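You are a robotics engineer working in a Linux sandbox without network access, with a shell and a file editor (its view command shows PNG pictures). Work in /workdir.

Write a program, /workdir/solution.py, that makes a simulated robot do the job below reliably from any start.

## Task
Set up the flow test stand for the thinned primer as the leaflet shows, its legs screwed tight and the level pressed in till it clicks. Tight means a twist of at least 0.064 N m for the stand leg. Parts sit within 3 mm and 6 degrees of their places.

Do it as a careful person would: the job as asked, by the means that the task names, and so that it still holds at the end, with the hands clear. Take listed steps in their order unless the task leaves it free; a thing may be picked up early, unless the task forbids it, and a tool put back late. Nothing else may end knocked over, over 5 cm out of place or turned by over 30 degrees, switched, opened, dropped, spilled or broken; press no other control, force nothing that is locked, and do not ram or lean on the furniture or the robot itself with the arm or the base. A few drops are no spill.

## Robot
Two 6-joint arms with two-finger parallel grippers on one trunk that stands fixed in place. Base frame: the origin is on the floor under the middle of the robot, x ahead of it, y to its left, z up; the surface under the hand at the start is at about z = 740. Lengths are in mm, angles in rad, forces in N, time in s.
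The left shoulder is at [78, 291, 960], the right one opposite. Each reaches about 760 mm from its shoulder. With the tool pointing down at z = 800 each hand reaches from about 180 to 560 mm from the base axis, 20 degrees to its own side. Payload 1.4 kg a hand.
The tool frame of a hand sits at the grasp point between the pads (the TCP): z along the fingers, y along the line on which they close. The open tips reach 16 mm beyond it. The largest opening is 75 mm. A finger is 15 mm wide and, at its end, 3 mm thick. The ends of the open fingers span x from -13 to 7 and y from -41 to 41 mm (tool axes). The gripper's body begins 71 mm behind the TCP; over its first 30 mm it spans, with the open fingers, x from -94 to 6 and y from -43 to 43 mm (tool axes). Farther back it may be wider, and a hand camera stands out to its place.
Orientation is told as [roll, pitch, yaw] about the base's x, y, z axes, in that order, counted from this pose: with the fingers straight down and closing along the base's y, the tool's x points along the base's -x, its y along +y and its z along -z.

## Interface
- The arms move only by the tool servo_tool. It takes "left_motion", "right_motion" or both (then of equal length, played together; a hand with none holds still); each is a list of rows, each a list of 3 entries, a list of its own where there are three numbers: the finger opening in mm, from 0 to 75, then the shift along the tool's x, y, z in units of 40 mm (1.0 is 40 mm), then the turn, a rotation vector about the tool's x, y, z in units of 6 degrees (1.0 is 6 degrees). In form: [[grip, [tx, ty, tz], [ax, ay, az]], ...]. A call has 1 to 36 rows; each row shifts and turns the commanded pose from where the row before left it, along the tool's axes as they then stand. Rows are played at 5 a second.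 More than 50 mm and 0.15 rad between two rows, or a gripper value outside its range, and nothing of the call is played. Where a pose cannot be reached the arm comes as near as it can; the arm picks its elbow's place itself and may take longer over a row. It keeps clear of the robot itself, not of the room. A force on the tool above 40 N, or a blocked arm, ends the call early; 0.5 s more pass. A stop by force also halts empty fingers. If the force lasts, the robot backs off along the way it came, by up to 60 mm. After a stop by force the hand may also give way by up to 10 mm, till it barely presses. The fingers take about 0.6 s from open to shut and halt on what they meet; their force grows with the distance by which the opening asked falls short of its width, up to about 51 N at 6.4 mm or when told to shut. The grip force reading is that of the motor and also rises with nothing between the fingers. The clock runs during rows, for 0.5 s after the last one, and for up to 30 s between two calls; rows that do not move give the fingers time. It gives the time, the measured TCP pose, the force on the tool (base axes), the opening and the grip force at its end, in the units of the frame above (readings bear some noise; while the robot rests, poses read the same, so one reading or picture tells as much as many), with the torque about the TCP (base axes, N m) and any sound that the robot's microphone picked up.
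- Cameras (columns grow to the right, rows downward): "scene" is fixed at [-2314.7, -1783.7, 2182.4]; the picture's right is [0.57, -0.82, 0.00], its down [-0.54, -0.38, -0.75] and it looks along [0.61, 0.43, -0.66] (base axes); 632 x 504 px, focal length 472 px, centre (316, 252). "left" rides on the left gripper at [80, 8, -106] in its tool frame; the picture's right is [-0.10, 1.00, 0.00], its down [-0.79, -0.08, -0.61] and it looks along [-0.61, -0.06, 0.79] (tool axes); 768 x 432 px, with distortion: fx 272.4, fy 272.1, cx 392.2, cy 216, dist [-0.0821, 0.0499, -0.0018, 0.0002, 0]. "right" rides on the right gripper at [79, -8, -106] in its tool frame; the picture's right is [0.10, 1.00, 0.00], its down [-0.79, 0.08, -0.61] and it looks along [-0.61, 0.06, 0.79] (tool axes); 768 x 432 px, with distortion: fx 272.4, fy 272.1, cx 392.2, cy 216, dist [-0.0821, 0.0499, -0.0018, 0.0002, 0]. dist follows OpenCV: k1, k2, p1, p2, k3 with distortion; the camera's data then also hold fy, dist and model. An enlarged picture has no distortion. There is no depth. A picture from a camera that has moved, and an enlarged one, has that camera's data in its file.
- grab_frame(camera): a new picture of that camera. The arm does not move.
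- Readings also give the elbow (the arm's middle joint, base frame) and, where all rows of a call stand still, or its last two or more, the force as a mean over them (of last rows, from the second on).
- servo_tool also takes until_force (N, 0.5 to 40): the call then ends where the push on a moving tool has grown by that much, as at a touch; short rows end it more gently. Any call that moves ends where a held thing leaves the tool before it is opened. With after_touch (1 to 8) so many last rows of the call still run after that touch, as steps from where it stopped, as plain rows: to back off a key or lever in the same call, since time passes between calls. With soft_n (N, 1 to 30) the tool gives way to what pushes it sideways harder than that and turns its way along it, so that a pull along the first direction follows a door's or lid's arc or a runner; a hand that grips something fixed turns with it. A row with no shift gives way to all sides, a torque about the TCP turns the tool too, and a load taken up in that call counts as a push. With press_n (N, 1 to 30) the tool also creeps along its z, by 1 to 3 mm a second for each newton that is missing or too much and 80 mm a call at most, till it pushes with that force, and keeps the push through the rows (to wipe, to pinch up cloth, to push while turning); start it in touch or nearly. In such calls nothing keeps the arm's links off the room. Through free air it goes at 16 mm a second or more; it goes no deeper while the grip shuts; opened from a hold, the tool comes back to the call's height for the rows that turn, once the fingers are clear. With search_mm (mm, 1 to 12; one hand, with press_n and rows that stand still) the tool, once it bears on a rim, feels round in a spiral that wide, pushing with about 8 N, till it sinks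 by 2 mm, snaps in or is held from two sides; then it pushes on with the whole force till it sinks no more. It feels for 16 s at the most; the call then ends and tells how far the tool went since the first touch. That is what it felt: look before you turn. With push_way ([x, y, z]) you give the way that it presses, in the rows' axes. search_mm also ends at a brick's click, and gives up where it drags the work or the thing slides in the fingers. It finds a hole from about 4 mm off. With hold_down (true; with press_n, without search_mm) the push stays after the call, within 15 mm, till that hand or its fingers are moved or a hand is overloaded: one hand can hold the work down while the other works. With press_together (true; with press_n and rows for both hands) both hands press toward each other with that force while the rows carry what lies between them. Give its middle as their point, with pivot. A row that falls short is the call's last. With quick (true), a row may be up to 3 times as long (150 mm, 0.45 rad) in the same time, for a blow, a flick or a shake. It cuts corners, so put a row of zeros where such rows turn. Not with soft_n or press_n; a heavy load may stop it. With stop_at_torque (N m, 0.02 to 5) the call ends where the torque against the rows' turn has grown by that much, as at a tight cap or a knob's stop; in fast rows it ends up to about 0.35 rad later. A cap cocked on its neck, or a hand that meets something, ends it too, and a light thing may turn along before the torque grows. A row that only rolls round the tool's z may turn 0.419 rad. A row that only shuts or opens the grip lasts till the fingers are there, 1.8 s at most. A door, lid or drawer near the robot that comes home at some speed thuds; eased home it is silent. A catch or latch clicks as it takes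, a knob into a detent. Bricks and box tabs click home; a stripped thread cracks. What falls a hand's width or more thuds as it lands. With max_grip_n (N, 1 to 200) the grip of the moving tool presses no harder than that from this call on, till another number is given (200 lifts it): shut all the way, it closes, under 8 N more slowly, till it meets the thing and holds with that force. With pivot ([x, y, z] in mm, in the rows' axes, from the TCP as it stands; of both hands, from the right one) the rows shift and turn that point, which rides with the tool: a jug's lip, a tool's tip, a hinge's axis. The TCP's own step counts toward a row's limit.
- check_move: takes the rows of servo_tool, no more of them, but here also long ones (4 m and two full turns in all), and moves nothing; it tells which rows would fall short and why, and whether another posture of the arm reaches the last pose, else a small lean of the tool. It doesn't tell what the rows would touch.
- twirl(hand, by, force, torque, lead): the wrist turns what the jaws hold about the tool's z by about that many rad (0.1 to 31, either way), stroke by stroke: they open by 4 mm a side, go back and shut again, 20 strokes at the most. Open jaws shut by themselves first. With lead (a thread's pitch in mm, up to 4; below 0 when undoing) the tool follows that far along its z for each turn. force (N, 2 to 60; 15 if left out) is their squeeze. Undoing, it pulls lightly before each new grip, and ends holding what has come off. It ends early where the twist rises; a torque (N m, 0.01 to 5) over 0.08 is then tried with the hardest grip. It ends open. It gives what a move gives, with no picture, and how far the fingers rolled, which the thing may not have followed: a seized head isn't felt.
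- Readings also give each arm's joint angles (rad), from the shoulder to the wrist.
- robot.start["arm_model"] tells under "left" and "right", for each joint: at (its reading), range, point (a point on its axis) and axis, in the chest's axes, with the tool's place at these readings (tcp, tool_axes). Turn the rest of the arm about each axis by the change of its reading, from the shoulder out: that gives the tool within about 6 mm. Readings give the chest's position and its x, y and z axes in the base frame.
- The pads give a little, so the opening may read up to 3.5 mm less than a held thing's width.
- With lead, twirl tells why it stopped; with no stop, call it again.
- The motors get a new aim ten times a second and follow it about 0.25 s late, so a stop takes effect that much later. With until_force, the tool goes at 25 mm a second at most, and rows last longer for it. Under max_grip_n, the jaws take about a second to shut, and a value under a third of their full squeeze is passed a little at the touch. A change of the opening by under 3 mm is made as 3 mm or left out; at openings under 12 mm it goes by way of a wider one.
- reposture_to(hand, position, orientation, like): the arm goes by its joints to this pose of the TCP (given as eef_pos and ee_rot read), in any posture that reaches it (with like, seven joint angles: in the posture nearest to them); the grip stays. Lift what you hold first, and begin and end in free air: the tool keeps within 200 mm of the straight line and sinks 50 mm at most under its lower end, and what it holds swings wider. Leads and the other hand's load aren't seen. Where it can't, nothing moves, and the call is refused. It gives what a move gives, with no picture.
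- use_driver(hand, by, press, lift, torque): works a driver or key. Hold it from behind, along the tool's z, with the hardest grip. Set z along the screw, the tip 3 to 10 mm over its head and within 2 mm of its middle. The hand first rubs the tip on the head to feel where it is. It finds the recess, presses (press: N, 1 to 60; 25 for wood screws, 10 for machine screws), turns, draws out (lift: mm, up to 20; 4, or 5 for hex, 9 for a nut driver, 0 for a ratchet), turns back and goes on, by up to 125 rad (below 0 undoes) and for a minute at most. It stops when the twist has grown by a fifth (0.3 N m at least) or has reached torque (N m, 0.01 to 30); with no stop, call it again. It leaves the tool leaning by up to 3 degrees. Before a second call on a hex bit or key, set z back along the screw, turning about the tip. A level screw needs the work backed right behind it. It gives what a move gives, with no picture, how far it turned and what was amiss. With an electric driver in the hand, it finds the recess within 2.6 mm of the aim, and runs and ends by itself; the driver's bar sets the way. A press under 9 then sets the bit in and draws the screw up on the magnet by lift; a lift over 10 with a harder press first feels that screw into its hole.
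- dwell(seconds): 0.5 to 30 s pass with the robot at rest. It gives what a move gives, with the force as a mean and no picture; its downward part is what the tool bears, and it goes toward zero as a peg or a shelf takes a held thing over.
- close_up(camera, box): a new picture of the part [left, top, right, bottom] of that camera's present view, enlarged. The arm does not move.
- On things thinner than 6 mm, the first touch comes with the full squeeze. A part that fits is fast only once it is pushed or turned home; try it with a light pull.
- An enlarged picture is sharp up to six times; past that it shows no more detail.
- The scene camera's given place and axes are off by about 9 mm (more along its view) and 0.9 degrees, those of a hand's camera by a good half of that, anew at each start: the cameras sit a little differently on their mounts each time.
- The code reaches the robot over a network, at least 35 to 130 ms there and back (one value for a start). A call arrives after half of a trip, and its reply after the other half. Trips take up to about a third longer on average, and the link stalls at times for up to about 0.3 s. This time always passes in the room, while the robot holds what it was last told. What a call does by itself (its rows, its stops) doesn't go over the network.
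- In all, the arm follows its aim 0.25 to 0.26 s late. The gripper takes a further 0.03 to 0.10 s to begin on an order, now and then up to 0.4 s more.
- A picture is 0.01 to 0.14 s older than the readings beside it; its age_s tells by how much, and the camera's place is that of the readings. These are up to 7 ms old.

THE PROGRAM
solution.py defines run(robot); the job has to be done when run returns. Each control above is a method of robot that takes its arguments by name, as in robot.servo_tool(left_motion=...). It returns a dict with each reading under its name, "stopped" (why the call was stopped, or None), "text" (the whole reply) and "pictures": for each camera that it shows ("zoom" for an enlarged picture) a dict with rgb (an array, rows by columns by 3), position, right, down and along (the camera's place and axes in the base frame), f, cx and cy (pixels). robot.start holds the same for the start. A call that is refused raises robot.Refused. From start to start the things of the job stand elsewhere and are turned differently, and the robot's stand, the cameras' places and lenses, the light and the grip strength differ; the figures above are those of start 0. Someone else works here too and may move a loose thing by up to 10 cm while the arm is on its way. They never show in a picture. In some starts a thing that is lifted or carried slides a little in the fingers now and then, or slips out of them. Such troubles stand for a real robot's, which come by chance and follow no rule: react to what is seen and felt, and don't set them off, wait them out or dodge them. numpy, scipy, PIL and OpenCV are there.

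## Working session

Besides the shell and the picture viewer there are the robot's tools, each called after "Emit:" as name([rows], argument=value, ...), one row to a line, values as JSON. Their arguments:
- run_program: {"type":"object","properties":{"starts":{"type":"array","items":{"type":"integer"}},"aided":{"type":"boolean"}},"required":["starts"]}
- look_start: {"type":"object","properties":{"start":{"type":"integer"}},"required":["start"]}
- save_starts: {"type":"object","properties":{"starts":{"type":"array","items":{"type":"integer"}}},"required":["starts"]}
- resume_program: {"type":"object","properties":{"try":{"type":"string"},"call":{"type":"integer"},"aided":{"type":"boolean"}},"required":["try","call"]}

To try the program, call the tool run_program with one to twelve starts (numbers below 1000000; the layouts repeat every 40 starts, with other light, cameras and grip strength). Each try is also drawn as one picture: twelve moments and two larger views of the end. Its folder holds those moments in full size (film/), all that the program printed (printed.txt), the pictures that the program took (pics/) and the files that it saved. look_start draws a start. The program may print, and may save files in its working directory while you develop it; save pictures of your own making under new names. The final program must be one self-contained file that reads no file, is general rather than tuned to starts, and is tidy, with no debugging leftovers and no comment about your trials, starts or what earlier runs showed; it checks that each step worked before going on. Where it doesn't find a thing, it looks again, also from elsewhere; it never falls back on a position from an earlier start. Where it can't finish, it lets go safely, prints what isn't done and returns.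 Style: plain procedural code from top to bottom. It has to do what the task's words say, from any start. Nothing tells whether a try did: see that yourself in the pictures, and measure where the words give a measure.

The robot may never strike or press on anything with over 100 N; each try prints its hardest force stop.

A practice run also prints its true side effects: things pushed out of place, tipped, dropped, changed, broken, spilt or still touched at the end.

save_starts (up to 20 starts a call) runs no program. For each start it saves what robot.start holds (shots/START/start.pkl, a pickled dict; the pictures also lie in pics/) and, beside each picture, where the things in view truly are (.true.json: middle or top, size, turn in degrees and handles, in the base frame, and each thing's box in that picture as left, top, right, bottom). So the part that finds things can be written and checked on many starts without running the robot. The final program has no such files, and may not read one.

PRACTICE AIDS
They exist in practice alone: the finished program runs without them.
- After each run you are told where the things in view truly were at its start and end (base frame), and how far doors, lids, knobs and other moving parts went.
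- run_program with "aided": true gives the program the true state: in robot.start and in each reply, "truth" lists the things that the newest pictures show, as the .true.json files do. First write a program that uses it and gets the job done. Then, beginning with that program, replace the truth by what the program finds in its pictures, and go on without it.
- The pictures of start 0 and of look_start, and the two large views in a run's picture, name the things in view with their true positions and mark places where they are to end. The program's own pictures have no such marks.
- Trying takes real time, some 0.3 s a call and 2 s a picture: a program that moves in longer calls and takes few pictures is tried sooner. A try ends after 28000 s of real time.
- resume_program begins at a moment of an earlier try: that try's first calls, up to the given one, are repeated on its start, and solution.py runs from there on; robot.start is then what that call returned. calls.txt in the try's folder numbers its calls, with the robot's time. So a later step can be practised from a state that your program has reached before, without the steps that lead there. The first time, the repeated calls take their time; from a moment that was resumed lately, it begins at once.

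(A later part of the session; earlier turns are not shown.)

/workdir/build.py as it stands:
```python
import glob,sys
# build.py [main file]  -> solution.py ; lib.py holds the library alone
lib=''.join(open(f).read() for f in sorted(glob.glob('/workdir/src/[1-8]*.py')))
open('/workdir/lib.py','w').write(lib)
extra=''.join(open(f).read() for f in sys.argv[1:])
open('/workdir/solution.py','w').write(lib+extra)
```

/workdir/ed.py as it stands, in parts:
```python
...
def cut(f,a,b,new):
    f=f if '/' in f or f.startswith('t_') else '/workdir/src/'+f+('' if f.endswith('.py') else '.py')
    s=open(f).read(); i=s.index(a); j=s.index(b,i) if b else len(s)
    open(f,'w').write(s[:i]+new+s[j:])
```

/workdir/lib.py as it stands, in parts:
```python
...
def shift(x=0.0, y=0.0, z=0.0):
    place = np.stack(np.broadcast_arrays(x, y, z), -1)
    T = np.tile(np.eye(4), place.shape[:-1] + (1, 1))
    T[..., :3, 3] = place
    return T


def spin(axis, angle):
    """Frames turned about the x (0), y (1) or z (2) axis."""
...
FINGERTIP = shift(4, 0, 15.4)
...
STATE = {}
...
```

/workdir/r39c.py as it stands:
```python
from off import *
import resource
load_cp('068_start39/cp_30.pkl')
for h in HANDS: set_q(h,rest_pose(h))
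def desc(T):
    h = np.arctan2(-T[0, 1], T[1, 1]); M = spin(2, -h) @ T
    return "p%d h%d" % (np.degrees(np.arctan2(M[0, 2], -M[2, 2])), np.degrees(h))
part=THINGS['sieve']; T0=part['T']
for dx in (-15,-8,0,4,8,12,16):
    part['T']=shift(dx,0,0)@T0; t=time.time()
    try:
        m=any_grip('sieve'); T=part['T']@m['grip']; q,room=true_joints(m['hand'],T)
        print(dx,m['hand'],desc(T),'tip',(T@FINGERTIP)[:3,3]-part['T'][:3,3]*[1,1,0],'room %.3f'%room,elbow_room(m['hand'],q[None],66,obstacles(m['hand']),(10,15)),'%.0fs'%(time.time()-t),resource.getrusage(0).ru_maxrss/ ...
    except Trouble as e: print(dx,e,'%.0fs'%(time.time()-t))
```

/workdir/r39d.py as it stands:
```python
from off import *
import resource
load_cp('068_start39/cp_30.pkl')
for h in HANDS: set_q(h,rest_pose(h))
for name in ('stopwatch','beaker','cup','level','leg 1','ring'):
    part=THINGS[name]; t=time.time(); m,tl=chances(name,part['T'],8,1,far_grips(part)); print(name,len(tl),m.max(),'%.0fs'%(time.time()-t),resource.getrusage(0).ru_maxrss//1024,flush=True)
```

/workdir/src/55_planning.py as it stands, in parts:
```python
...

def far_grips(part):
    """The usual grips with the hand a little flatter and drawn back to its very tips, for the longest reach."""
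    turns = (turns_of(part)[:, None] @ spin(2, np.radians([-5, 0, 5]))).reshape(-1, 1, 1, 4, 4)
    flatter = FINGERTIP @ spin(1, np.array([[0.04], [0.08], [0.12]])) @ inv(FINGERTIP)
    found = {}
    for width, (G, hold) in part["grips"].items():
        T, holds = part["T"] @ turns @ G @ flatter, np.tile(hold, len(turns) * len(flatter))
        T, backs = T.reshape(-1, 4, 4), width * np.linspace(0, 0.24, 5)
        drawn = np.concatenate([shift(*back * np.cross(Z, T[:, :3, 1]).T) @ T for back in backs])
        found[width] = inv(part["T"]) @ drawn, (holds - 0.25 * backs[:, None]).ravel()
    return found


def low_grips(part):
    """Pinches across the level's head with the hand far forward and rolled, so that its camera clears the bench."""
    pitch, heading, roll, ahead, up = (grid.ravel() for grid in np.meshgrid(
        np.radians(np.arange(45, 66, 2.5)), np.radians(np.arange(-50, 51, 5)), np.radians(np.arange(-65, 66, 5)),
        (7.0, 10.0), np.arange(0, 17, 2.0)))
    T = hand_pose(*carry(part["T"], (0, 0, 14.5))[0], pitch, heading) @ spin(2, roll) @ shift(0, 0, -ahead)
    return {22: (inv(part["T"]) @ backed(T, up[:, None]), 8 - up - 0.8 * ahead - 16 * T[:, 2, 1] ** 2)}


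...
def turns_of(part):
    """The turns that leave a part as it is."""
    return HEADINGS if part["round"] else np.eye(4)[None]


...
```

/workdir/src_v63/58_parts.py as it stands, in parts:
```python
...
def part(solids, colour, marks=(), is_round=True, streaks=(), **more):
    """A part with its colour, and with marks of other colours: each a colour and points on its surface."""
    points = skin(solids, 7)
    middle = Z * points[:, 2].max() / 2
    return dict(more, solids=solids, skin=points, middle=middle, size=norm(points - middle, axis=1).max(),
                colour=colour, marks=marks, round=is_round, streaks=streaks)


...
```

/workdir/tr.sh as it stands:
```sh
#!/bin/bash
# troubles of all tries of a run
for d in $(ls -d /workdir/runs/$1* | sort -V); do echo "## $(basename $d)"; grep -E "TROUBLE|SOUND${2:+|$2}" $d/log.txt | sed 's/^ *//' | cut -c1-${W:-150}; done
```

```bash
cd /workdir; cat src/80_job.py src/72_looking.py; cat t_common.py
```

```text
# ---------------------------------------------------------------- the job

# The stopwatch is let go tipped into a corner of its brackets, from where it falls flat.
WATCH_DROPS = [shift(*BRACKETS, z) @ motion([x, y, 0, -0.12 * y, 0.09 * x, 0], np.array([29 * x, 21 * y, 0]))
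               for z in (14.5, 16) for x, y in product((1, -1), repeat=2)]

# The leaflet's steps: the part, its place, the poses in which to let it go, and how far it has to go straight down.
STEPS = [(f"leg {i + 1}", shift(*stud, 13.5), [shift(*stud, 15)], 9.5)
         for i, stud in enumerate([STUDS[0], STUDS[2], STUDS[1]])] + [
    ("stopwatch", shift(*BRACKETS, 12), WATCH_DROPS, 7),
    ("beaker", shift(0, 0, 12), [shift(0, 0, 14), shift(0, 0, 16)], 6),
    ("ring", shift(0, 0, 122), [shift(0, 0, 122)], 14),
    ("level", shift(*SOCKET, 125.5), [shift(*SOCKET, 127)], 7),
    ("cup", shift(0, 0, 80), [shift(0, 0, 80.5), shift(0, 0, 84)], 51),
    ("sieve", shift(0, 0, 134), [shift(0, 0, 134.5)], 13)]


def fetch(name):
    """Takes a part out of the way, or out of a tight corner, to a free spot."""
    if STATE["whim"]:
        reconsider(name)
    park(*HANDS)
    move = any_grip(name)
    take(name, move)
    lay_down(move["hand"])
    leave(move["hand"])


def within_reach(name, poses, changes):
    """Whether a hand gets to the part at one of the poses, once other parts have moved to the given ones."""
    before = {key: THINGS[key]["T"] for key in changes}
    for key in changes:
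        THINGS[key]["T"] = changes[key]
    merit = max(chances(name, T)[0].max() for T in poses)
    for key in changes:
        THINGS[key]["T"] = before[key]
    return merit > 1.5


def hindrance(name, goals):
    """The part that has to be fetched before this one can be brought to its goals: another one, or itself."""
    for other_name, *_ in STEPS:
        if other_name != name and not THINGS[other_name].get("placed"):
            away = {other_name: shift(0, 0, -500)}
            if any(within_reach(name, poses, away) and not within_reach(name, poses, {})
                   for poses in ([THINGS[name]["T"]], goals)):
                return other_name
    return name


def cut_off():
    """The parts that no hand would reach once the steps before theirs are done."""
    return [name for i, (name, *_) in enumerate(STEPS)
            if i > 2 and not within_reach(name, [THINGS[name]["T"]], {step[0]: step[1] for step in STEPS[:i]})]


def bring(name, place, goals, lead):
    """Makes one move that brings a part nearer to its place."""
    park(*HANDS)
    move = next_move(name, goals)
    if move is None:
        return fetch(hindrance(name, goals))
    take(name, move)
    put(move["hand"], move["goal"], lead if move["final"] else 0)
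    leave(move["hand"], place if move["final"] else None)


def fingertip_pose(hand, point):
    """The best pose for bearing down on a point with the shut fingers, and its merit."""
    poses = np.array([hand_pose(*point, pitch, heading) @ inv(FINGERTIP)
                      for pitch in np.radians(np.arange(0, 61, 5)) for heading in np.radians(np.arange(-120, 121, 10))])
    merit = rate(hand, shift(0, 0, 5) @ poses, 0, obstacles(hand))
    frames = true_links(hand, true_joints(hand, poses)[0])
    for link in (3, 4):
        lever = np.cross((poses @ FINGERTIP - frames[link])[:, :3, 3], frames[link][:, :3, JOINT_AXES[link]])
        merit -= 0.03 * np.abs(lever[:, 2])
    merit += STATE["whim"] * DICE.normal(size=len(merit)) / 3
    return merit.max(), hand, poses[merit.argmax()]


def bear_down(hand, force):
    """Aims the motors so that the fingertips push down with that force, and outward as far as the soft wrist needs."""
    arm = ARMS[hand]
    frames = links(hand, arm["q"])
    *out, drop = (frames[6] @ FINGERTIP - frames[3])[:3, 3]
    way = np.r_[np.array(out) * max(1 - 50 / norm(out), 0) / -drop, -1]
    lean = force * way @ jacobian(frames[:6] + [frames[6] @ FINGERTIP])[:3] / STIFFNESS
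    play(hand, np.linspace(arm["aim"], arm["q"] + lean + np.clip(lean, -FRICTION, FRICTION), 5)[1:])


def touch_down(hand, pose):
    """Lowers the shut fingers till they rest on something."""
    for height, within in ((14, 2.0), (5, 1.0)):
        glide(hand, shift(0, 0, height) @ pose, within, FINGERTIP)
    for _ in range(10):
        height = (tool(hand) @ FINGERTIP - pose @ FINGERTIP)[2, 3]
        if bearing(hand) > 2.5 or height < -2:
            break
        nudge(hand, shift(0, 0, height - 2.5) @ pose, FINGERTIP, False)


def snapped():
    return "snap" in STATE["heard"] or "click" in STATE["heard"]


def press_level():
    """Bears down on the level with the fingertips, harder and harder, till it is heard to snap in."""
    park(*HANDS)
    merit, hand, pose = max((fingertip_pose(hand, (*SOCKET, 147)) for hand in HANDS), key=lambda choice: choice[0])
    if merit < -50:
        raise Trouble("no hand can press on the level")
    set_grip(hand, 0)
    travel(hand, shift(0, 0, 35) @ pose)
    inspect("level", hand, spread(1.5, 0.03), False)
    touch_down(hand, pose)
    top, force = (tool(hand) @ FINGERTIP)[2, 3], 1
    with suppress(Trouble):
        while not snapped() and force < 37 and top - (tool(hand) @ FINGERTIP)[2, 3] < 10 + 0.4 * force:
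            force += 4
            bear_down(hand, force)
        for force in range(force - 5, -1, -4):
            bear_down(hand, force)
    rise(hand, 55)
    if not snapped():
        raise Trouble("the level does not click")
    STATE["fast"].add("level")
    for name, place, *_ in STEPS[5:7]:
        inspect(name, hand, spread(1.5, 0.03), False)
        THINGS[name]["placed"] = near(THINGS[name], THINGS[name]["T"], place)


def fasten(name):
    """Screws a leg tight, or presses the level in."""
    if name != "level":
        screw_tight(name)
        THINGS[name].update(T=shift(*THINGS[name]["T"][:2, 3], PLATE_TOP), fixed=True)
    elif not snapped():
        press_level()
    STATE["fast"].add(name)


def undone():
    """The steps that are still to do."""
    def done(name):
        return THINGS.get(name, {}).get("placed") and (name in STATE["fast"] or not name.startswith(("leg", "level")))

    return [step for step in STEPS if not done(step[0])]


def review():
    """Looks the finished stand over."""
    pics = peer(np.array([0.0, -30, 70]), 125, 3)
    for name, place, *_ in STEPS[3:]:
        T, quality = fit_part(THINGS[name], pics, spread(2, 0.03), scenery(name))
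        if quality > 0 and not (quality > 0.2 and near(THINGS[name], T, place)):
            raise Trouble(f"the {name} has left its place")


def advance():
    """Does the next piece of work."""
    name, place, goals, lead = undone()[0]
    part = THINGS[name]
    if part.get("placed"):
        fasten(name)
    elif near(part, part["T"], place):
        part.update(T=place, placed=True)
    elif len(undone()) == len(STEPS) and cut_off():
        fetch(cut_off()[0])
    else:
        bring(name, place, goals, lead)
    STATE["shunned"].clear()
    if name not in [step[0] for step in undone()]:
        STATE["whim"] = 0.0


def work():
    """Takes the steps in their order; after any trouble it frees the hands and finds the parts anew."""
    setbacks, unsure = 0, "level" not in THINGS
    for _ in range(120):
        try:
            if unsure:
                find_all()
                unsure = False
            if not undone():
                return review()
            advance()
        except Trouble as trouble:
            setbacks, unsure = setbacks + (4 if isinstance(trouble, Impasse) else 1), True
            STATE["shunned"] += STATE["errand"]
            STATE["whim"] = min(STATE["whim"] + 0.3, 1.5)
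            free_hands()
            if setbacks > 14:
                raise
    raise Trouble("the parts do not stay in their places")


def run(robot):
    wake(robot)
    try:
        find_bearings()
        work()
        park(*HANDS)
    except (Trouble, robot.Refused) as trouble:
        free_hands()
        print(f"Stopped, because {trouble}. Not done: {', '.join(step[0] for step in undone()) or 'nothing'}.")


# ---------------------------------------------------------------- looking around

# Where the left hand goes to overlook the bench (base frame): x, y, z, pitch and heading. The right one mirrors it.
OUTLOOKS = [(375, 120, 1060, 0.35, -0.15), (280, 130, 990, 0.0, -0.1), (330, 290, 980, 0.15, -0.25),
            (470, 190, 1030, 0.45, -0.45), (440, 300, 1040, 0.5, 0.0)]
FINGER_VIEW = (160, 130, 620, 388)
ANY_TILT = np.arange(0, 181, 10)


def outlook(hand, place):
    side = 1 if hand == "left" else -1
    return hand_pose(*np.multiply(place, [1, side, 1, 1, side]))


def find_bearings():
    """Finds the cameras' places on the hands, and the robot's place at the bench."""
    for place in OUTLOOKS:
        for hand in HANDS:
            follow(hand, [joints(hand, outlook(hand, place))[0]], 30)
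            if "lens" not in ARMS[hand]:
                find_lens(hand, [snap(hand, FINGER_VIEW)])
                set_grip(hand, 0)
        pics = [snap(hand) for hand in HANDS]
        if find_bench(pics) and min(locate([pic], 5, 40) for pic in pics) > 0.33:
            return
    raise Trouble("the base plate is not to be seen")


def survey(astray):
    """Pictures of the whole bench, from the outlooks or from places that far beside them."""
    pics = []
    for hand in HANDS:
        set_grip(hand, 0)
    for place in OUTLOOKS:
        for hand in HANDS:
            pose = STATE["base"] @ outlook(hand, place + astray * DICE.uniform(-1, 1, 5) * [1, 1, 0.3, 0.004, 0.004])
            q, room = true_joints(hand, pose[None])
            if room[0] > 0.03 and leeway(hand, q, obstacles(hand))[0][0] > 25:
                travel(hand, pose)
                pics.append(snap(hand))
                locate(pics[-1:])
    return pics


def peer(point, size, views=2):
    """Close pictures of what lies around a point, from as many different sides."""
    around = point + size * np.array([(x, y, 0.2) for x in (-0.6, 0, 0.6) for y in (-0.6, 0, 0.6)])
    poses = np.array([hand_pose(*point, pitch, heading) @ shift(-aside, 0, -back)
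                      for pitch in np.radians(np.arange(-25, 51, 15)) for heading in np.radians(np.arange(-80, 81, 20))
                      for aside, back in ((20, 115), (5, 190))])
    park(*HANDS)
    choices = []
    for hand in HANDS:
        q, room = true_joints(hand, poses)
        good = np.flatnonzero(room > 0.1)
        for i in good[leeway(hand, q[good], obstacles(hand))[0] > 28] if len(good) else ():
            eye = (poses[i] @ ARMS[hand]["lens"])[:3, 3]
            seen = 1 - hidden(scenery(), eye, around).mean()
            choices.append([3 * seen - norm(eye - point) / 150, hand, poses[i], (eye - point) / norm(eye - point)])
    pics = []
    for _ in range(min(views, len(choices))):
        _, hand, pose, way = max(choices, key=lambda choice: choice[0] + 0.5 * choice[3][2])
        for choice in choices:
            choice[0] -= 4 * max(0.7 - norm(choice[3] - way), 0)
        park(other(hand))
        set_grip(hand, 0)
        travel(hand, pose)
        pics += look(hand, point + size * np.r_[np.eye(3), -np.eye(3)], 20)[:1]
    return pics


def novelty(part, sure, T):
    """How sure a find is, less how much the first survey looked like the part at that pose too."""
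    pics, known = STATE["first survey"]
    return sure - max(proof(dict(part, T=T), pics, known, 6)[0], 0) if pics else sure


def search(name, pics, seen):
    """Looks for a part in the pictures, and from close by where they leave doubt, unless that spot has been seen."""
    part, known, found = kind(name), scenery("room"), []
    taken = [thing["T"][:2, 3] for thing in THINGS.values() if "skin" in thing]
    hints = [np.array(spot) for spot in part.get("hints", ()) if all(norm(place - spot[:2]) > 15 for place in taken)]
    if name in STATE["lost"]:
        hints += [STATE["lost"][name] + part["size"] * np.array([x, y, 0]) for x, y in product((0, -1, 1), repeat=2)]
    for spot in chain(hints, islice(likely_spots(part, pics, known), 20)):
        usual = len(found) < len(hints) and name not in STATE["lost"]
        sure, T = best_pose(part, spot, pics, known, [0] if usual else part["rests"], 4)
        found.append((novelty(part, sure, T), T, carry(T, part["middle"])[0]) if sure > 3 else (3, T, spot))
        sure, T, _ = max(found, key=lambda pose: pose[0])
        if name not in STATE["lost"] and sure > (4.5 if usual else 24 if len(found) > 3 else 45):
            return T
        if sure > 30 and len(found) > 3:
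            break
    found += [(6, None, np.array(spot)) for spot in part.get("hollows", ())]
    found += [(10, None, STATE["lost"][name])] if name in STATE["lost"] else []
    queue, limit = [spot for _, _, spot in sorted(found, key=lambda pose: pose[0])], len(seen) + 4
    while queue and len(seen) < limit:
        spot = queue.pop()
        if all(norm(spot - old) > part["size"] / 3 + 6 for old in seen):
            seen.append(spot)
            close = peer(spot, part["size"] + 15)
            sure, T = best_pose(part, spot, close, known, np.union1d(part["rests"], ANY_TILT), 16)
            if novelty(part, sure, T) > 11:
                middle = carry(T, part["middle"])[0]
                if norm(middle - spot) < part["size"] / 3 + 6:
                    return T
                queue.append(middle)
                limit += 1
    return None


def confirm(name, pics):
    """Makes sure that a part is still where it was, and forgets it if it is gone."""
    part = THINGS[name]
    T, quality = fit_part(part, pics, spread(2, 0.03), scenery(name))
    if part.get("placed") and not (quality > 0.27 and near(part, T, part["T"])):
        close = peer(carry(part["T"], part["middle"])[0], part["size"] + 10)
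        T, quality = fit_part(part, close, spread(2, 0.03), scenery(name))
    if quality < 0.27:
        STATE["lost"][name] = carry(part["T"], part["middle"])[0]
        del THINGS[name]
    elif not (part.get("placed") and near(part, T, part["T"])):
        part.update(T=settled(part, T), placed=False)


def reconsider(name):
    """Takes a fresh look at a part from other sides, and keeps the pose that fits best."""
    part, known = THINGS[name], scenery("room", name)
    spot = carry(part["T"], part["middle"])[0]
    pics = peer(spot, part["size"] + 15)
    sure, T = proof(part, pics, known, 18)
    rival, pose = best_pose(part, spot, pics, known, np.union1d(part["rests"], ANY_TILT), 16)
    if max(sure, rival) > 8:
        part["T"] = pose if rival > 1.15 * sure else T


def find_all():
    """Makes sure where every loose thing is: those that are gone from their places are sought anew."""
    seen = {name: [] for name in LOOSE}
    for attempt in range(4):
        pics = survey(10 * attempt + 10 * STATE["whim"])
        for name in [name for name in LOOSE if name in THINGS and not THINGS[name].get("fixed")]:
            confirm(name, pics)
        for name in [name for name in LOOSE if name not in THINGS]:
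            part, T = kind(name), search(name, pics, seen[name])
            if T is not None:
                THINGS[name] = dict(part, T=settled(part, T))
                refit(name, pics, spread([1, 1, 0.1], [0.002, 0.002, 0.02 * (not part["round"])]))
        if all(name in THINGS for name in LOOSE):
            if not STATE["lost"]:
                STATE["first survey"] = pics, [dict(thing) for thing in scenery("room")]
            return
    raise Impasse("these are not to be seen: " + ", ".join(name for name in LOOSE if name not in THINGS))


def near(part, T, goal, share=1.0):
    """Whether a part at this pose counts as sitting at the goal, using up no more than that share of the latitude."""
    step = step_between(goal @ shift(*part["middle"]), T @ shift(*part["middle"]))
    lean = tilt(inv(goal) @ T) if part["round"] else norm(step[3:])
    return max(norm(step[:2]) / 4.5, abs(step[2]) / 3.6, lean / 0.075) < share


import pickle, time, os, resource
np.set_printoptions(precision=2, suppress=True, linewidth=200)
DEPTH, CALLS, SHOWN, TW = [0], [0], [0], []
def note(*a):
    with open("log.txt", "a") as f:
        f.write(" " * DEPTH[0] + " ".join(" ".join(("%.2f" % x if isinstance(x, (float, np.floating)) else str(x)).split()) for x in a) + "\n")
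def when(): return "c%d t%d" % (CALLS[0], STATE["reply"]["time"])
def deg(step): return step * [1, 1, 1, 57.3, 57.3, 57.3]
def desc(T):
    h = np.arctan2(-T[0, 1], T[1, 1]); M = spin(2, -h) @ T
    return "p%d h%d" % (np.degrees(np.arctan2(M[0, 2], -M[2, 2])), np.degrees(h))
def where(T): return "(%.1f %.1f %.1f t%.0f h%.0f)" % (*T[:3, 3], np.degrees(tilt(T)), np.degrees(np.arctan2(T[1, 0], T[0, 0])))
def overlay(pic,things,col=(0,255,0),im=None,gamma=.7):
    a=(255*(pic['rgb']/255)**gamma).astype(np.uint8) if im is None else im
    E=edges(things,pic,list(THINGS.values())+in_the_way(pic),5.0)
    for u in project(pic,E[:,:3])[0]: cv2.circle(a,tuple(np.round(u*16).astype(int)),9,col,-1,cv2.LINE_AA,4)
    return a
def show(pics, tag=""):
    for pic in pics:
        a = np.ascontiguousarray(overlay(pic, list(THINGS.values()))[::-1, ::-1, ::-1])
        cv2.putText(a, "%d %s" % (SHOWN[0], tag), (5, 20), 0, .6, (0, 0, 255), 2)
        cv2.imwrite("o%03d.jpg" % SHOWN[0], a)
        pickle.dump((tag, {k: v for k, v in pic.items() if isinstance(k, str) and k not in ("tones", "plain")}, {n: t["T"].copy() for n, t in THINGS.items()}, ARMS[pic["hand"]]["lens"]), open("shown%03d.pkl" % SHOWN[0], "wb"))
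        SHOWN[0] += 1
def checkpoint(tag=""):
    slim = {n: {k: v for k, v in t.items() if k not in ("grips",)} for n, t in THINGS.items()}
    pickle.dump((dict({k: v for k, v in STATE.items() if k not in ("robot", "reply", "first survey")}, calls=CALLS[0]), ARMS, slim), open("cp_%d.pkl" % CALLS[0], "wb"))
    if STATE["first survey"][0] and not os.path.exists("first.pkl"):
        pics, known = STATE["first survey"]
        pickle.dump(([{k: v for k, v in pic.items() if isinstance(k, str) and k not in ("tones", "plain")} for pic in pics], [{k: v for k, v in t.items() if k != "grips"} for t in known]), open("first.pkl", "wb"))
    note("== checkpoint", tag, when(), "mem %d" % (resource.getrusage(resource.RUSAGE_SELF).ru_maxrss / 1024))
def resume(robot, path):
    wake(robot)
    st, ar, th = pickle.load(open("/workdir/runs/" + path, "rb"))
    CALLS[0] = st.get("calls", 0)
    STATE.update(st); ARMS.update(ar); THINGS.update(th)
    for n, t in THINGS.items():
        if n.split()[0] in PARTS and "skin" in t: t.update(PARTS[n.split()[0]])
    first = "/workdir/runs/" + path.split("/")[0] + "/first.pkl"
    if os.path.exists(first):
        STATE["first survey"] = pickle.load(open(first, "rb"))
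        for pic in STATE["first survey"][0]: pic["tones"] = cv2.GaussianBlur(np.sqrt(pic["rgb"].astype(np.float32) + 4), (0, 0), 0.8)
    read(robot.start)
def feel(hand):
    r = STATE["reply"]
    return "F %s M %s lean %s gap %.1f %.0fN" % (np.array(r[hand + "_contact_force"]), np.array(r[hand + "_moment"]), ((ARMS[hand]["aim"] - ARMS[hand]["q"]) * 1000).round(), ARMS[hand]["gap"], r[hand + "_grip_force"])
class Counted:
    def __init__(self, robot): self.robot = robot; self.start = robot.start; self.Refused = robot.Refused
    def __getattr__(self, name):
        def call(**k):
            CALLS[0] += 1
            r = getattr(self.robot, name)(**k)
            if "heard:" in r.get("text", ""): note("SOUND", r["text"].partition("heard:")[2][:60], r.get("heard"), "c%d" % CALLS[0])
            return r
        return call
_wake = wake
def wake(robot):
    CALLS[0] = SHOWN[0] = DEPTH[0] = 0
    _wake(Counted(robot))
def trace(fname, before=None, after=None):
    inner = globals().get(fname)
    if inner is None: return
    def outer(*a, **k):
        kept = before(*a, **k) if before else None
        DEPTH[0] += 1
        try:
            r = inner(*a, **k)
        except Trouble as why:
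            DEPTH[0] -= 1
            if not getattr(why, "told", 0): note("TROUBLE in", fname, why, when(), np.array(TW) if TW else ""); why.told = 1
            raise
        DEPTH[0] -= 1
        if after: after(r, kept, *a, **k)
        return r
    globals()[fname] = outer
def _inspect_after(pics, T0, name, *a, **k):
    T = THINGS[name]["T"]
    note("inspect", name, np.array(QUAL[-2:]), where(T), "moved", deg(step_between(T0, T)).round(1), "pic", SHOWN[0])
    show(pics[:1], name)
QUAL = []
def _refit_after(r, k, name, pics, *a, **kw):
    QUAL.append(r)
    if r < 0.27:
        note("poor fit", name, r, where(THINGS[name]["T"]), "pic", SHOWN[0]); show(pics[:1], "poor " + name)
trace("refit", None, _refit_after)
trace("inspect", lambda name, *a, **k: THINGS[name]["T"].copy(), _inspect_after)
trace("set_grip", None, lambda r, k, hand, gap, force=None: force and DEPTH[0] and THINGS.get("level", {}).get("placed") and note("grip", force, feel(hand), when()))
def _bear_after(r, k, hand, force):
    note("bear", force, (tool(hand) @ FINGERTIP)[:3, 3], feel(hand), when())
trace("bear_down", None, _bear_after)
trace("touch_down", None, lambda r, k, hand, pose: note("touch", hand, desc(pose), (tool(hand) @ FINGERTIP)[:3, 3], feel(hand), when()))
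def _held_after(r, g0, hand, pics, *a):
    name, g = ARMS[hand]["holds"]
    note("held", name, r, "moved", deg(step_between(g0, g)).round(1), where(THINGS[name]["T"]), "pic", SHOWN[0])
    show(pics[:1], "held " + name)
trace("refit_held", lambda hand, *a: ARMS[hand]["holds"][1], _held_after)
trace("take", lambda name, move: note("take", name, move["hand"], move["width"], desc(THINGS[name]["T"] @ move["grip"]), "grip at", move["grip"][:3, 3].round(), "final" if move.get("final") else "VIA", when()), lambda r, k, name, move: note(" took", feel(move["hand"])))
trace("facing", None, lambda r, k, hand, goal: note("put", where(r), desc(r @ inv(ARMS[hand]["holds"][1])), when()))
trace("sink", lambda hand, goal, *a: CALLS[0], lambda r, c, hand, goal, *a: note("sink", r, "in", CALLS[0] - c, deg(step_between(goal, tool(hand) @ ARMS[hand]["holds"][1])).round(1), feel(hand)))
trace("twist", None, lambda r, k, *a: TW.append(r))
trace("screw_tight", lambda *a: TW.clear(), lambda *a: (note("twists", np.array(TW), when()), TW.clear()))
trace("tuck", None, lambda r, k, hand, goal: note("tuck", r, np.sign(goal[:2, 2]).astype(int), desc(tool(hand)), deg(step_between(goal, tool(hand) @ ARMS[hand]["holds"][1])).round(1), feel(hand)))
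trace("back_out", lambda hand: tool(hand), lambda r, T, hand: note("back_out", hand, deg(step_between(T, tool(hand))).round(), leeway(hand, ARMS[hand]["q"][None], obstacles(hand))[0]))
trace("confirm", None, lambda r, k, name, pics: name in THINGS or note("gone:", name))
def _survey_after(pics, k, *a):
    SURVEY[:] = pics
    if "level" in THINGS or "ring" in THINGS:
        pickle.dump(([{k: v for k, v in pic.items() if isinstance(k, str) and k not in ("tones", "plain")} for pic in pics], {n: (t["T"].copy(), t.get("fixed"), t.get("placed")) for n, t in THINGS.items()}, {h: ARMS[h]["lens"] for h in HANDS}), open("survey_%d.pkl" % CALLS[0], "wb"))
SURVEY = []
trace("survey", None, _survey_after)
trace("search", lambda *a: time.process_time(), lambda T, t, name, *a: note("search", name, None if T is None else where(T), "%.0fs" % (time.process_time() - t)))
trace("peer", lambda p, *a: note("peer", p.round(), when()), lambda pics, *a: show(pics, "peer"))
trace("find_all", lambda: note("find_all", when()), lambda *a: (show(SURVEY[:2], "survey"), note("placed:", [n for n, t in THINGS.items() if t.get("placed")]), checkpoint("found")))
trace("advance", None, lambda *a: checkpoint(undone()[0][0] if undone() else "end"))
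for _f in ("fetch", "free_hands", "review", "find_bearings", "lay_down", "press_level"):
    trace(_f, lambda *a, _f=_f: note(_f, *a, when()))
for _f in ("travel", "put", "leave", "bring"):
    trace(_f)
trace("lose", lambda hand: note("lose", hand, ARMS[hand]["gap"]))
SURE = []
trace("proof", None, lambda r, k, *a: SURE.append(r[0]))
trace("reconsider", lambda name: (SURE.clear(), THINGS[name]["T"], time.process_time()), lambda r, k, name: note("reconsider", name, where(k[1]), "->", where(THINGS[name]["T"]), "own", SURE[0], "rival", max(SURE[1:] + [0.0]), "%.0fs" % (time.process_time() - k[2])))
```

```bash
cd /workdir; python3 - <<'E'
from ed import *
cut('55_planning.py' if False else 'src/55_planning.py', 'def far_grips(part):', 'def low_grips(part):', '''def far_grips(part):
    """The grips that point away from the robot, a little flatter and drawn back to the very tips, for more reach."""
    turns = (turns_of(part)[:, None] @ spin(2, np.radians([-5, 0, 5]))).reshape(-1, 1, 1, 4, 4)
    flatter = FINGERTIP @ spin(1, np.array([[0.04], [0.08], [0.12]])) @ inv(FINGERTIP)
    found = {}
    for width, (G, hold) in part["grips"].items():
        T, holds = (part["T"] @ turns @ G @ flatter).reshape(-1, 4, 4), np.tile(hold, len(turns) * len(flatter))
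        away = (T[:, :3, 2] @ STATE["base"][:3, 0] > 0.6) & (T[:, 2, 2] < -0.3) & (np.abs(T[:, 2, 1]) < 0.3)
        T, holds, backs = T[away], holds[away], width * np.linspace(0, 0.24, 5)
        if away.any():
            drawn = np.concatenate([shift(*back * np.cross(Z, T[:, :3, 1]).T) @ T for back in backs])
            found[width] = inv(part["T"]) @ drawn, (holds - 0.25 * backs[:, None]).ravel()
    return found


''')
E
cat ed.py; sed -n 128,150p src/55_planning.py
```

```text
def sub(f,*pairs):
    f=f if '/' in f or f.startswith('t_') else '/workdir/src/'+f+('' if f.endswith('.py') else '.py')
    s=open(f).read()
    for a,b in zip(pairs[::2],pairs[1::2]):
        assert a in s,(f,a)
        s=s.replace(a,b)
    open(f,'w').write(s)
def cut(f,a,b,new):
    f=f if '/' in f or f.startswith('t_') else '/workdir/src/'+f+('' if f.endswith('.py') else '.py')
    s=open(f).read(); i=s.index(a); j=s.index(b,i) if b else len(s)
    open(f,'w').write(s[:i]+new+s[j:])
    return {width: ((turns @ G @ rolls).reshape(-1, 4, 4), np.tile(hold, 4 * len(turns)))
            for width, (G, hold) in part["grips"].items()}


def far_grips(part):
    """The grips that point away from the robot, a little flatter and drawn back to the very tips, for more reach."""
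    turns = (turns_of(part)[:, None] @ spin(2, np.radians([-5, 0, 5]))).reshape(-1, 1, 1, 4, 4)
    flatter = FINGERTIP @ spin(1, np.array([[0.04], [0.08], [0.12]])) @ inv(FINGERTIP)
    found = {}
    for width, (G, hold) in part["grips"].items():
        T, holds = (part["T"] @ turns @ G @ flatter).reshape(-1, 4, 4), np.tile(hold, len(turns) * len(flatter))
        away = (T[:, :3, 2] @ STATE["base"][:3, 0] > 0.6) & (T[:, 2, 2] < -0.3) & (np.abs(T[:, 2, 1]) < 0.3)
        T, holds, backs = T[away], holds[away], width * np.linspace(0, 0.24, 5)
        if away.any():
            drawn = np.concatenate([shift(*back * np.cross(Z, T[:, :3, 1]).T) @ T for back in backs])
            found[width] = inv(part["T"]) @ drawn, (holds - 0.25 * backs[:, None]).ravel()
    return found


def low_grips(part):
    """Pinches across the level's head with the hand far forward and rolled, so that its camera clears the bench."""
    pitch, heading, roll, ahead, up = (grid.ravel() for grid in np.meshgrid(
        np.radians(np.arange(45, 66, 2.5)), np.radians(np.arange(-50, 51, 5)), np.radians(np.arange(-65, 66, 5)),
```

```bash
cd /workdir; python3 build.py t_common.py; python3 r39d.py; python3 r39c.py
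```

```text
stopwatch 2610 4.923774934295357 1s 105
beaker 35520 5.339197651825904 6s 118
cup 11840 5.269836832641909 3s 118
level 11840 5.043025962577015 3s 118
leg 1 13340 5.6602683568520735 3s 118
ring 9000 4.924547549254189 1s 118
-15 right p55 h8 tip [ 3.3   0.52 22.33] room 0.195 (array([4.]), array([2.64])) 1s 105
-8 right p55 h8 tip [ 3.3   0.52 22.33] room 0.090 (array([4.]), array([4.55])) 1s 105
0 right p55 h8 tip [-3.58 -0.57 22.33] room 0.074 (array([4.]), array([4.55])) 0s 105
4 right p55 h8 tip [-10.45  -1.65  22.33] room 0.118 (array([4.55]), array([4.55])) 0s 105
8 right p55 h8 tip [-10.45  -1.65  22.33] room 0.057 (array([4.55]), array([4.55])) 1s 106
12 no hand can get at the sieve 1s
16 no hand can get at the sieve 1s
```

Emit:
run_program(starts=[39,119,159])

```text
start 39: the program ran to its end; ended at 1359 s after 867 calls; force stops 0; side effects: none; picture: runs/069_start39/film.png
truly, at the start (base frame, mm): catch beaker middle [500.0, 76.0, 770.0], turned -67.0 degrees; cup ring middle [640.0, 240.0, 763.0], turned -90.0 degrees; flow cup middle [465.0, -29.0, 773.0], turned 52.0 degrees; paint sieve middle [774.0, -245.0, 754.0], turned -175.0 degrees; stopwatch middle [461.0, -299.0, 749.0], turned 171.0 degrees; stand leg middle [480.0, 290.0, 808.0], turned -90.0 degrees; stand leg middle [480.0, 240.0, 808.0], turned -90.0 degrees; stand leg middle [480.0, 190.0, 808.0], turned -90.0 degrees; bubble level middle [425.0, 49.0, 750.0], turned -61.0 degrees; nozzle seal middle [475.0, -410.0, 757.0], turned -90.0 degrees; air cap middle [550.0, -405.0, 767.0], turned -90.0 degrees; valve stem middle [475.0, -480.0, 773.0], turned -90.0 degrees
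truly, at the end (base frame, mm): catch beaker middle [630.0, 50.0, 782.0], turned -55.0 degrees; cup ring middle [631.0, 50.0, 868.0], turned -90.0 degrees; flow cup middle [630.0, 50.0, 853.0], turned 67.0 degrees; paint sieve middle [630.0, 50.0, 888.0], turned -126.0 degrees; stopwatch middle [635.0, -55.0, 761.0], turned -91.0 degrees; stand leg middle [607.0, 99.0, 814.0], turned -120.0 degrees; stand leg middle [607.0, 1.0, 814.0], turned -105.0 degrees; stand leg middle [684.0, 50.0, 814.0], turned -105.0 degrees; bubble level middle [583.0, 50.0, 875.0], turned -46.0 degrees; nozzle seal middle [475.0, -410.0, 757.0], turned -90.0 degrees; valve stem middle [475.0, -480.0, 773.0], turned -90.0 degrees; air cap middle [550.0, -405.0, 767.0], turned -90.0 degrees; valve spring middle [475.0, -545.0, 764.0], turned -90.0 degrees; air baffle middle [550.0, -475.0, 752.0], turned -90.0 degrees

start 119: the program ran to its end; ended at 1460 s after 870 calls; force stops 0; side effects: none; picture: runs/069_start119/film.png
truly, at the start (base frame, mm): catch beaker middle [500.0, 76.0, 770.0], turned -67.0 degrees; cup ring middle [640.0, 240.0, 763.0], turned -90.0 degrees; flow cup middle [465.0, -29.0, 773.0], turned 52.0 degrees; paint sieve middle [774.0, -245.0, 754.0], turned -175.0 degrees; stopwatch middle [461.0, -299.0, 749.0], turned 171.0 degrees; stand leg middle [480.0, 290.0, 808.0], turned -90.0 degrees; stand leg middle [480.0, 240.0, 808.0], turned -90.0 degrees; stand leg middle [480.0, 190.0, 808.0], turned -90.0 degrees; bubble level middle [425.0, 49.0, 750.0], turned -61.0 degrees; nozzle seal middle [475.0, -410.0, 757.0], turned -90.0 degrees; air cap middle [550.0, -405.0, 767.0], turned -90.0 degrees
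truly, at the end (base frame, mm): catch beaker middle [629.0, 50.0, 782.0], turned -53.0 degrees; cup ring middle [631.0, 50.0, 868.0], turned -90.0 degrees; flow cup middle [631.0, 50.0, 853.0], turned 67.0 degrees; paint sieve middle [631.0, 50.0, 888.0], turned -125.0 degrees; stopwatch middle [635.0, -54.0, 761.0], turned -90.0 degrees; stand leg middle [607.0, 99.0, 814.0], turned -120.0 degrees; stand leg middle [607.0, 1.0, 814.0], turned -105.0 degrees; stand leg middle [684.0, 50.0, 814.0], turned -105.0 degrees; bubble level middle [583.0, 50.0, 875.0], turned -46.0 degrees; nozzle seal middle [475.0, -410.0, 757.0], turned -90.0 degrees; valve stem middle [475.0, -480.0, 773.0], turned -90.0 degrees; air cap middle [550.0, -405.0, 767.0], turned -90.0 degrees; valve spring middle [475.0, -545.0, 764.0], turned -90.0 degrees; air baffle middle [550.0, -475.0, 752.0], turned -90.0 degrees

start 159: the program ran to its end; ended at 1456 s after 893 calls; force stops 0; side effects: none; picture: runs/069_start159/film.png
truly, at the start (base frame, mm): catch beaker middle [500.0, 77.0, 770.0], turned -67.0 degrees; cup ring middle [640.0, 240.0, 763.0], turned -90.0 degrees; flow cup middle [465.0, -28.0, 773.0], turned 52.0 degrees; paint sieve middle [774.0, -245.0, 754.0], turned -175.0 degrees; stopwatch middle [461.0, -298.0, 749.0], turned 171.0 degrees; stand leg middle [480.0, 290.0, 808.0], turned -90.0 degrees; stand leg middle [480.0, 240.0, 808.0], turned -90.0 degrees; stand leg middle [480.0, 190.0, 808.0], turned -90.0 degrees; bubble level middle [425.0, 49.0, 750.0], turned -61.0 degrees; nozzle seal middle [475.0, -410.0, 757.0], turned -90.0 degrees; air cap middle [550.0, -405.0, 767.0], turned -90.0 degrees; valve stem middle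 [475.0, -480.0, 773.0], turned -90.0 degrees
truly, at the end (base frame, mm): catch beaker middle [630.0, 51.0, 782.0], turned -54.0 degrees; cup ring middle [631.0, 50.0, 868.0], turned -90.0 degrees; flow cup middle [631.0, 51.0, 853.0], turned 67.0 degrees; paint sieve middle [630.0, 51.0, 888.0], turned 159.0 degrees; stopwatch middle [636.0, -55.0, 761.0], turned -89.0 degrees; stand leg middle [607.0, 99.0, 814.0], turned -120.0 degrees; stand leg middle [607.0, 1.0, 814.0], turned -105.0 degrees; stand leg middle [684.0, 50.0, 814.0], turned -105.0 degrees; bubble level middle [583.0, 50.0, 875.0], turned -46.0 degrees; nozzle seal middle [475.0, -410.0, 757.0], turned -90.0 degrees; valve stem middle [475.0, -480.0, 773.0], turned -90.0 degrees; air cap middle [550.0, -405.0, 767.0], turned -90.0 degrees; valve spring middle [475.0, -545.0, 764.0], turned -90.0 degrees; air baffle middle [550.0, -475.0, 752.0], turned -90.0 degrees
```

```bash
cd /workdir; ./tr.sh 069 "gone|twists|take|fetch|bear|mem .* end"; grep -h "mem" runs/069_start39/log.txt | tail -1
```

```text
## 069_start39
find_bearings c0 t0
fetch sieve c30 t32
take sieve right 58 p55 h9 grip at [-14. -2. 34.] VIA c32 t61
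take leg 1 left 18 p60 h-14 grip at [-5. 1. 95.] final c75 t128
twists [-0.01 0.02 0.07 0.05 0. 0.04 0.02 0.08 0.01 0.05 0.02 0.04 0.02 0.03 0.03 0.04 0.05 0.04 0.06 0.05 0.03 -0.01 0.06 0.06 0.06 -0. 0.15 0.26] c2
take leg 2 left 18 p49 h-14 grip at [-6. 2. 97.] final c274 t441
twists [0.05 0.07 0.06 0.04 0.04 0.06 0.01 0.05 0.05 0.01 0.08 0.12 0.11 0.1 ] c393 t652
take leg 3 left 18 p39 h0 grip at [-7. 0. 98.] final c394 t657
twists [0.06 0.04 0.02 0.02 0.03 0.04 0.05 0.05 0.09 0.29 0.27] c501 t852
take stopwatch right 60 p10 h-8 grip at [-0. 7. 20.] VIA c502 t856
take stopwatch right 44 p40 h0 grip at [-23. 0. 23.] final c544 t916
take beaker left 2 p40 h-45 grip at [-22. -13. 65.] final c605 t1006
take ring left 44 p39 h0 grip at [-6. 46. 13.] final c647 t1066
take level left 22 p39 h-45 grip at [-4. 4. 25.] final c696 t1130
bear 5 [-47.06 -0.87 146.36] F [0.8 0.1 7.6] M [0.03 0. 0. ] lean [ 1. 45. 29. 34. 4. 2.] gap 0.0 36N c740 t1189
bear 9 [-48.7 -0.88 143.46] F [-1.6 0. 10.3] M [0.02 0.03 0.02] lean [ 0. 72. 40. 53. 7. -0.] gap 0.0 36N c741 t1190
bear 13 [-50.61 -0.67 139.99] F [-2.1 0.2 14. ] M [0.04 0. 0.02] lean [ -1. 100. 52. 74. 9. 1.] gap 0.0 35N c742 t1191
bear 17 [-51.6 -1.4 138.48] F [-4. 1.6 17.7] M [0.01 0. 0. ] lean [ -1. 128. 69. 96. 10. 0.] gap 0.0 36N c743 t1193
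bear 21 [-52.62 -1.85 136.76] F [-3.1 2.1 22.3] M [ 0.01 -0.05 -0.01] lean [ -1. 156. 81. 118. 12. 0.] gap 0.0 36N c744 t1194
bear 25 [-55.14 -0.14 129.05] F [-4.2 3.1 25.7] M [ 0.03 -0.06 0. ] lean [ -3. 175. 91. 136. 14. 0.] gap 0.0 36N c745 t1195
SOUND snap stops so far: 1 stopped in row 4 (left hand): the arm snap c746
TROUBLE in bear_down the left arm was stopped: stopped in row 4 (left hand): the arm was blocked (hand on something outside); the commanded pose is no
take cup left 58 p49 h-45 grip at [-5. 5. 70.] final c753 t1205
take sieve left 58 p49 h-60 grip at [ 0. 7. 32.] final c812 t1278
## 069_start119
find_bearings c0 t0
fetch sieve c41 t80
take sieve right 58 p55 h10 grip at [-17. -3. 34.] VIA c42 t100
take leg 1 left 18 p60 h-14 grip at [-5. 1. 95.] final c84 t169
twists [ 0.03 0.07 0.03 0.01 0.03 0.03 -0. 0.01 0.07 0.02 0.12 0.03 0.02 0.03 0.02 0.07 0.09 -0.03 0.02 0.02 0.07 0.05 0.02 0.04 0.01 -0. 0.12 0.26] c
take leg 2 left 18 p49 h-15 grip at [-6. 2. 97.] final c303 t539
twists [0.06 0.05 0.01 0.04 0.05 0.08 0.06 0.03 0.03 0.03 0.04 0.12 0.23] c418 t747
take leg 3 left 18 p39 h0 grip at [-7. 0. 98.] final c419 t752
twists [ 0.06 -0. -0.03 0.02 0.02 0.03 0.04 0.07 0.2 0.24] c519 t944
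take stopwatch right 60 p10 h-9 grip at [-0. 7. 20.] VIA c520 t948
take stopwatch right 44 p39 h0 grip at [-23. 0. 23.] final c551 t1002
take beaker left 2 p40 h-44 grip at [-22. -13. 65.] final c605 t1087
take ring left 44 p39 h0 grip at [-6. 46. 13.] final c646 t1151
take level left 22 p40 h-45 grip at [-4. 4. 25.] final c692 t1213
bear 5 [-48.93 -1.37 145.64] F [-3.4 2.1 5.8] M [-0.04 -0.02 -0.01] lean [-0. 51. 12. 43. 3. -2.] gap 0.0 36N c751 t1291
bear 9 [-51.29 -2.39 142.52] F [-2.4 0.1 9.9] M [-0.01 0.02 0.01] lean [ 1. 73. 38. 53. 6. 0.] gap 0.0 36N c752 t1292
bear 13 [-51.77 -2.15 140.54] F [-3.2 0.7 15.2] M [0.03 0.01 0.01] lean [ -1. 100. 55. 76. 9. -0.] gap 0.0 36N c753 t1293
bear 17 [-52.22 -2.39 139.13] F [-4.6 2.2 18.3] M [ 0.02 0.01 -0.03] lean [ -2. 123. 80. 88. 10. 2.] gap 0.0 36N c754 t1295
bear 21 [-52.04 -0.61 137.5 ] F [-4.4 2.6 22.6] M [ 0. -0.03 0.03] lean [ -4. 147. 100. 101. 14. -2.] gap 0.0 36N c755 t1296
bear 25 [-55.99 -1.77 129.16] F [-5.9 2.1 25.4] M [ 0.01 -0.03 0. ] lean [ -1. 163. 115. 116. 14. 1.] gap 0.0 36N c756 t1298
SOUND snap stops so far: 1 stopped in row 4 (left hand): the arm snap c757
TROUBLE in bear_down the left arm was stopped: stopped in row 4 (left hand): the arm was blocked (hand on something outside); the commanded pose is no
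take cup left 58 p50 h-44 grip at [-5. 5. 70.] final c764 t1308
take sieve left 58 p49 h-60 grip at [ 0. 7. 32.] final c823 t1384
## 069_start159
find_bearings c0 t0
fetch sieve c30 t32
take sieve right 58 p55 h10 grip at [-17. -3. 34.] VIA c32 t63
TROUBLE in inspect the sieve is not where it should be c64 t111 
gone: sieve
take leg 1 left 18 p59 h-15 grip at [-5. 1. 95.] final c97 t179
twists [ 0.06 0.05 0.01 0.03 -0. 0.02 0.03 0.03 0.06 0.06 0.06 0.04 0.02 0.03 0.05 0.04 0.01 0.04 0.06 0.02 0.07 -0.01 0.02 0.02 0.06 0.05 0.08 0.12 0
take leg 2 left 18 p50 h-15 grip at [-6. 2. 97.] final c294 t499
twists [0.03 0.05 0.05 0.07 0.02 0.06 0.04 0.04 0.01 0.06 0.05 0.09 0.21 0.08 0.17] c421 t722
take leg 3 left 18 p39 h0 grip at [-7. 0. 98.] final c422 t726
twists [-0.01 0.04 0.01 0.02 0.06 0. 0.06 0.06 0.11 0.36 0.2 ] c529 t922
take stopwatch right 60 p9 h-9 grip at [-0. 7. 20.] VIA c530 t926
take stopwatch right 44 p39 h0 grip at [-23. 0. 23.] final c557 t971
take beaker left 2 p40 h-44 grip at [-22. -13. 65.] final c618 t1060
take ring left 44 p40 h0 grip at [-6. 46. 13.] final c657 t1121
take level left 22 p39 h-45 grip at [-4. 4. 25.] final c699 t1177
bear 5 [-47.12 -0.8 146.37] F [0.1 0. 6. ] M [ 0.04 -0.01 0.01] lean [-1. 46. 28. 33. 2. -0.] gap 0.0 36N c745 t1238
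bear 9 [-49.82 0.3 141.38] F [-2. 0.4 11. ] M [0.06 0.04 0.03] lean [-2. 68. 42. 46. 8. 2.] gap 0.0 35N c746 t1240
bear 13 [-51.11 -0.17 139.48] F [-2.8 0.7 14.4] M [ 0.05 0.01 -0.01] lean [-1. 99. 58. 72. 9. 2.] gap 0.0 36N c747 t1241
SOUND snap snap c748
bear 17 [-51.61 -0.28 137.37] F [-2.1 0.7 19.1] M [0.04 0.01 0.01] lean [ -2. 125. 73. 94. 10. 0.] gap 0.0 36N c748 t1242
bear 12 [-50.42 1.04 138.66] F [-2.1 1. 15.5] M [ 0. 0.01 -0.01] lean [-3. 91. 67. 60. 7. 0.] gap 0.0 36N c749 t1244
bear 8 [-51.74 -2.47 139.81] F [-3.2 1.4 11.1] M [ 0.04 0. -0.02] lean [ 2. 68. 44. 46. 4. 0.] gap 0.0 36N c750 t1245
bear 4 [-50.77 -0.29 141.01] F [-2.6 1.4 5.7] M [ 0.03 -0.02 0.01] lean [-2. 42. 26. 27. 2. 1.] gap 0.0 36N c751 t1246
bear 0 [-46.54 -0.98 147.38] F [ 0.3 0.5 -0.6] M [-0.05 -0.02 0.01] lean [-1. 5. 9. 7. -3. 0.] gap 0.0 36N c752 t1248
take cup left 58 p50 h-45 grip at [-5. 5. 70.] final c759 t1257
take sieve right 58 p20 h24 grip at [-3. 1. 27.] VIA c812 t1324
take sieve left 58 p49 h-45 grip at [ 2. 7. 32.] final c843 t1375
== checkpoint end c852 t1328 mem 333
```

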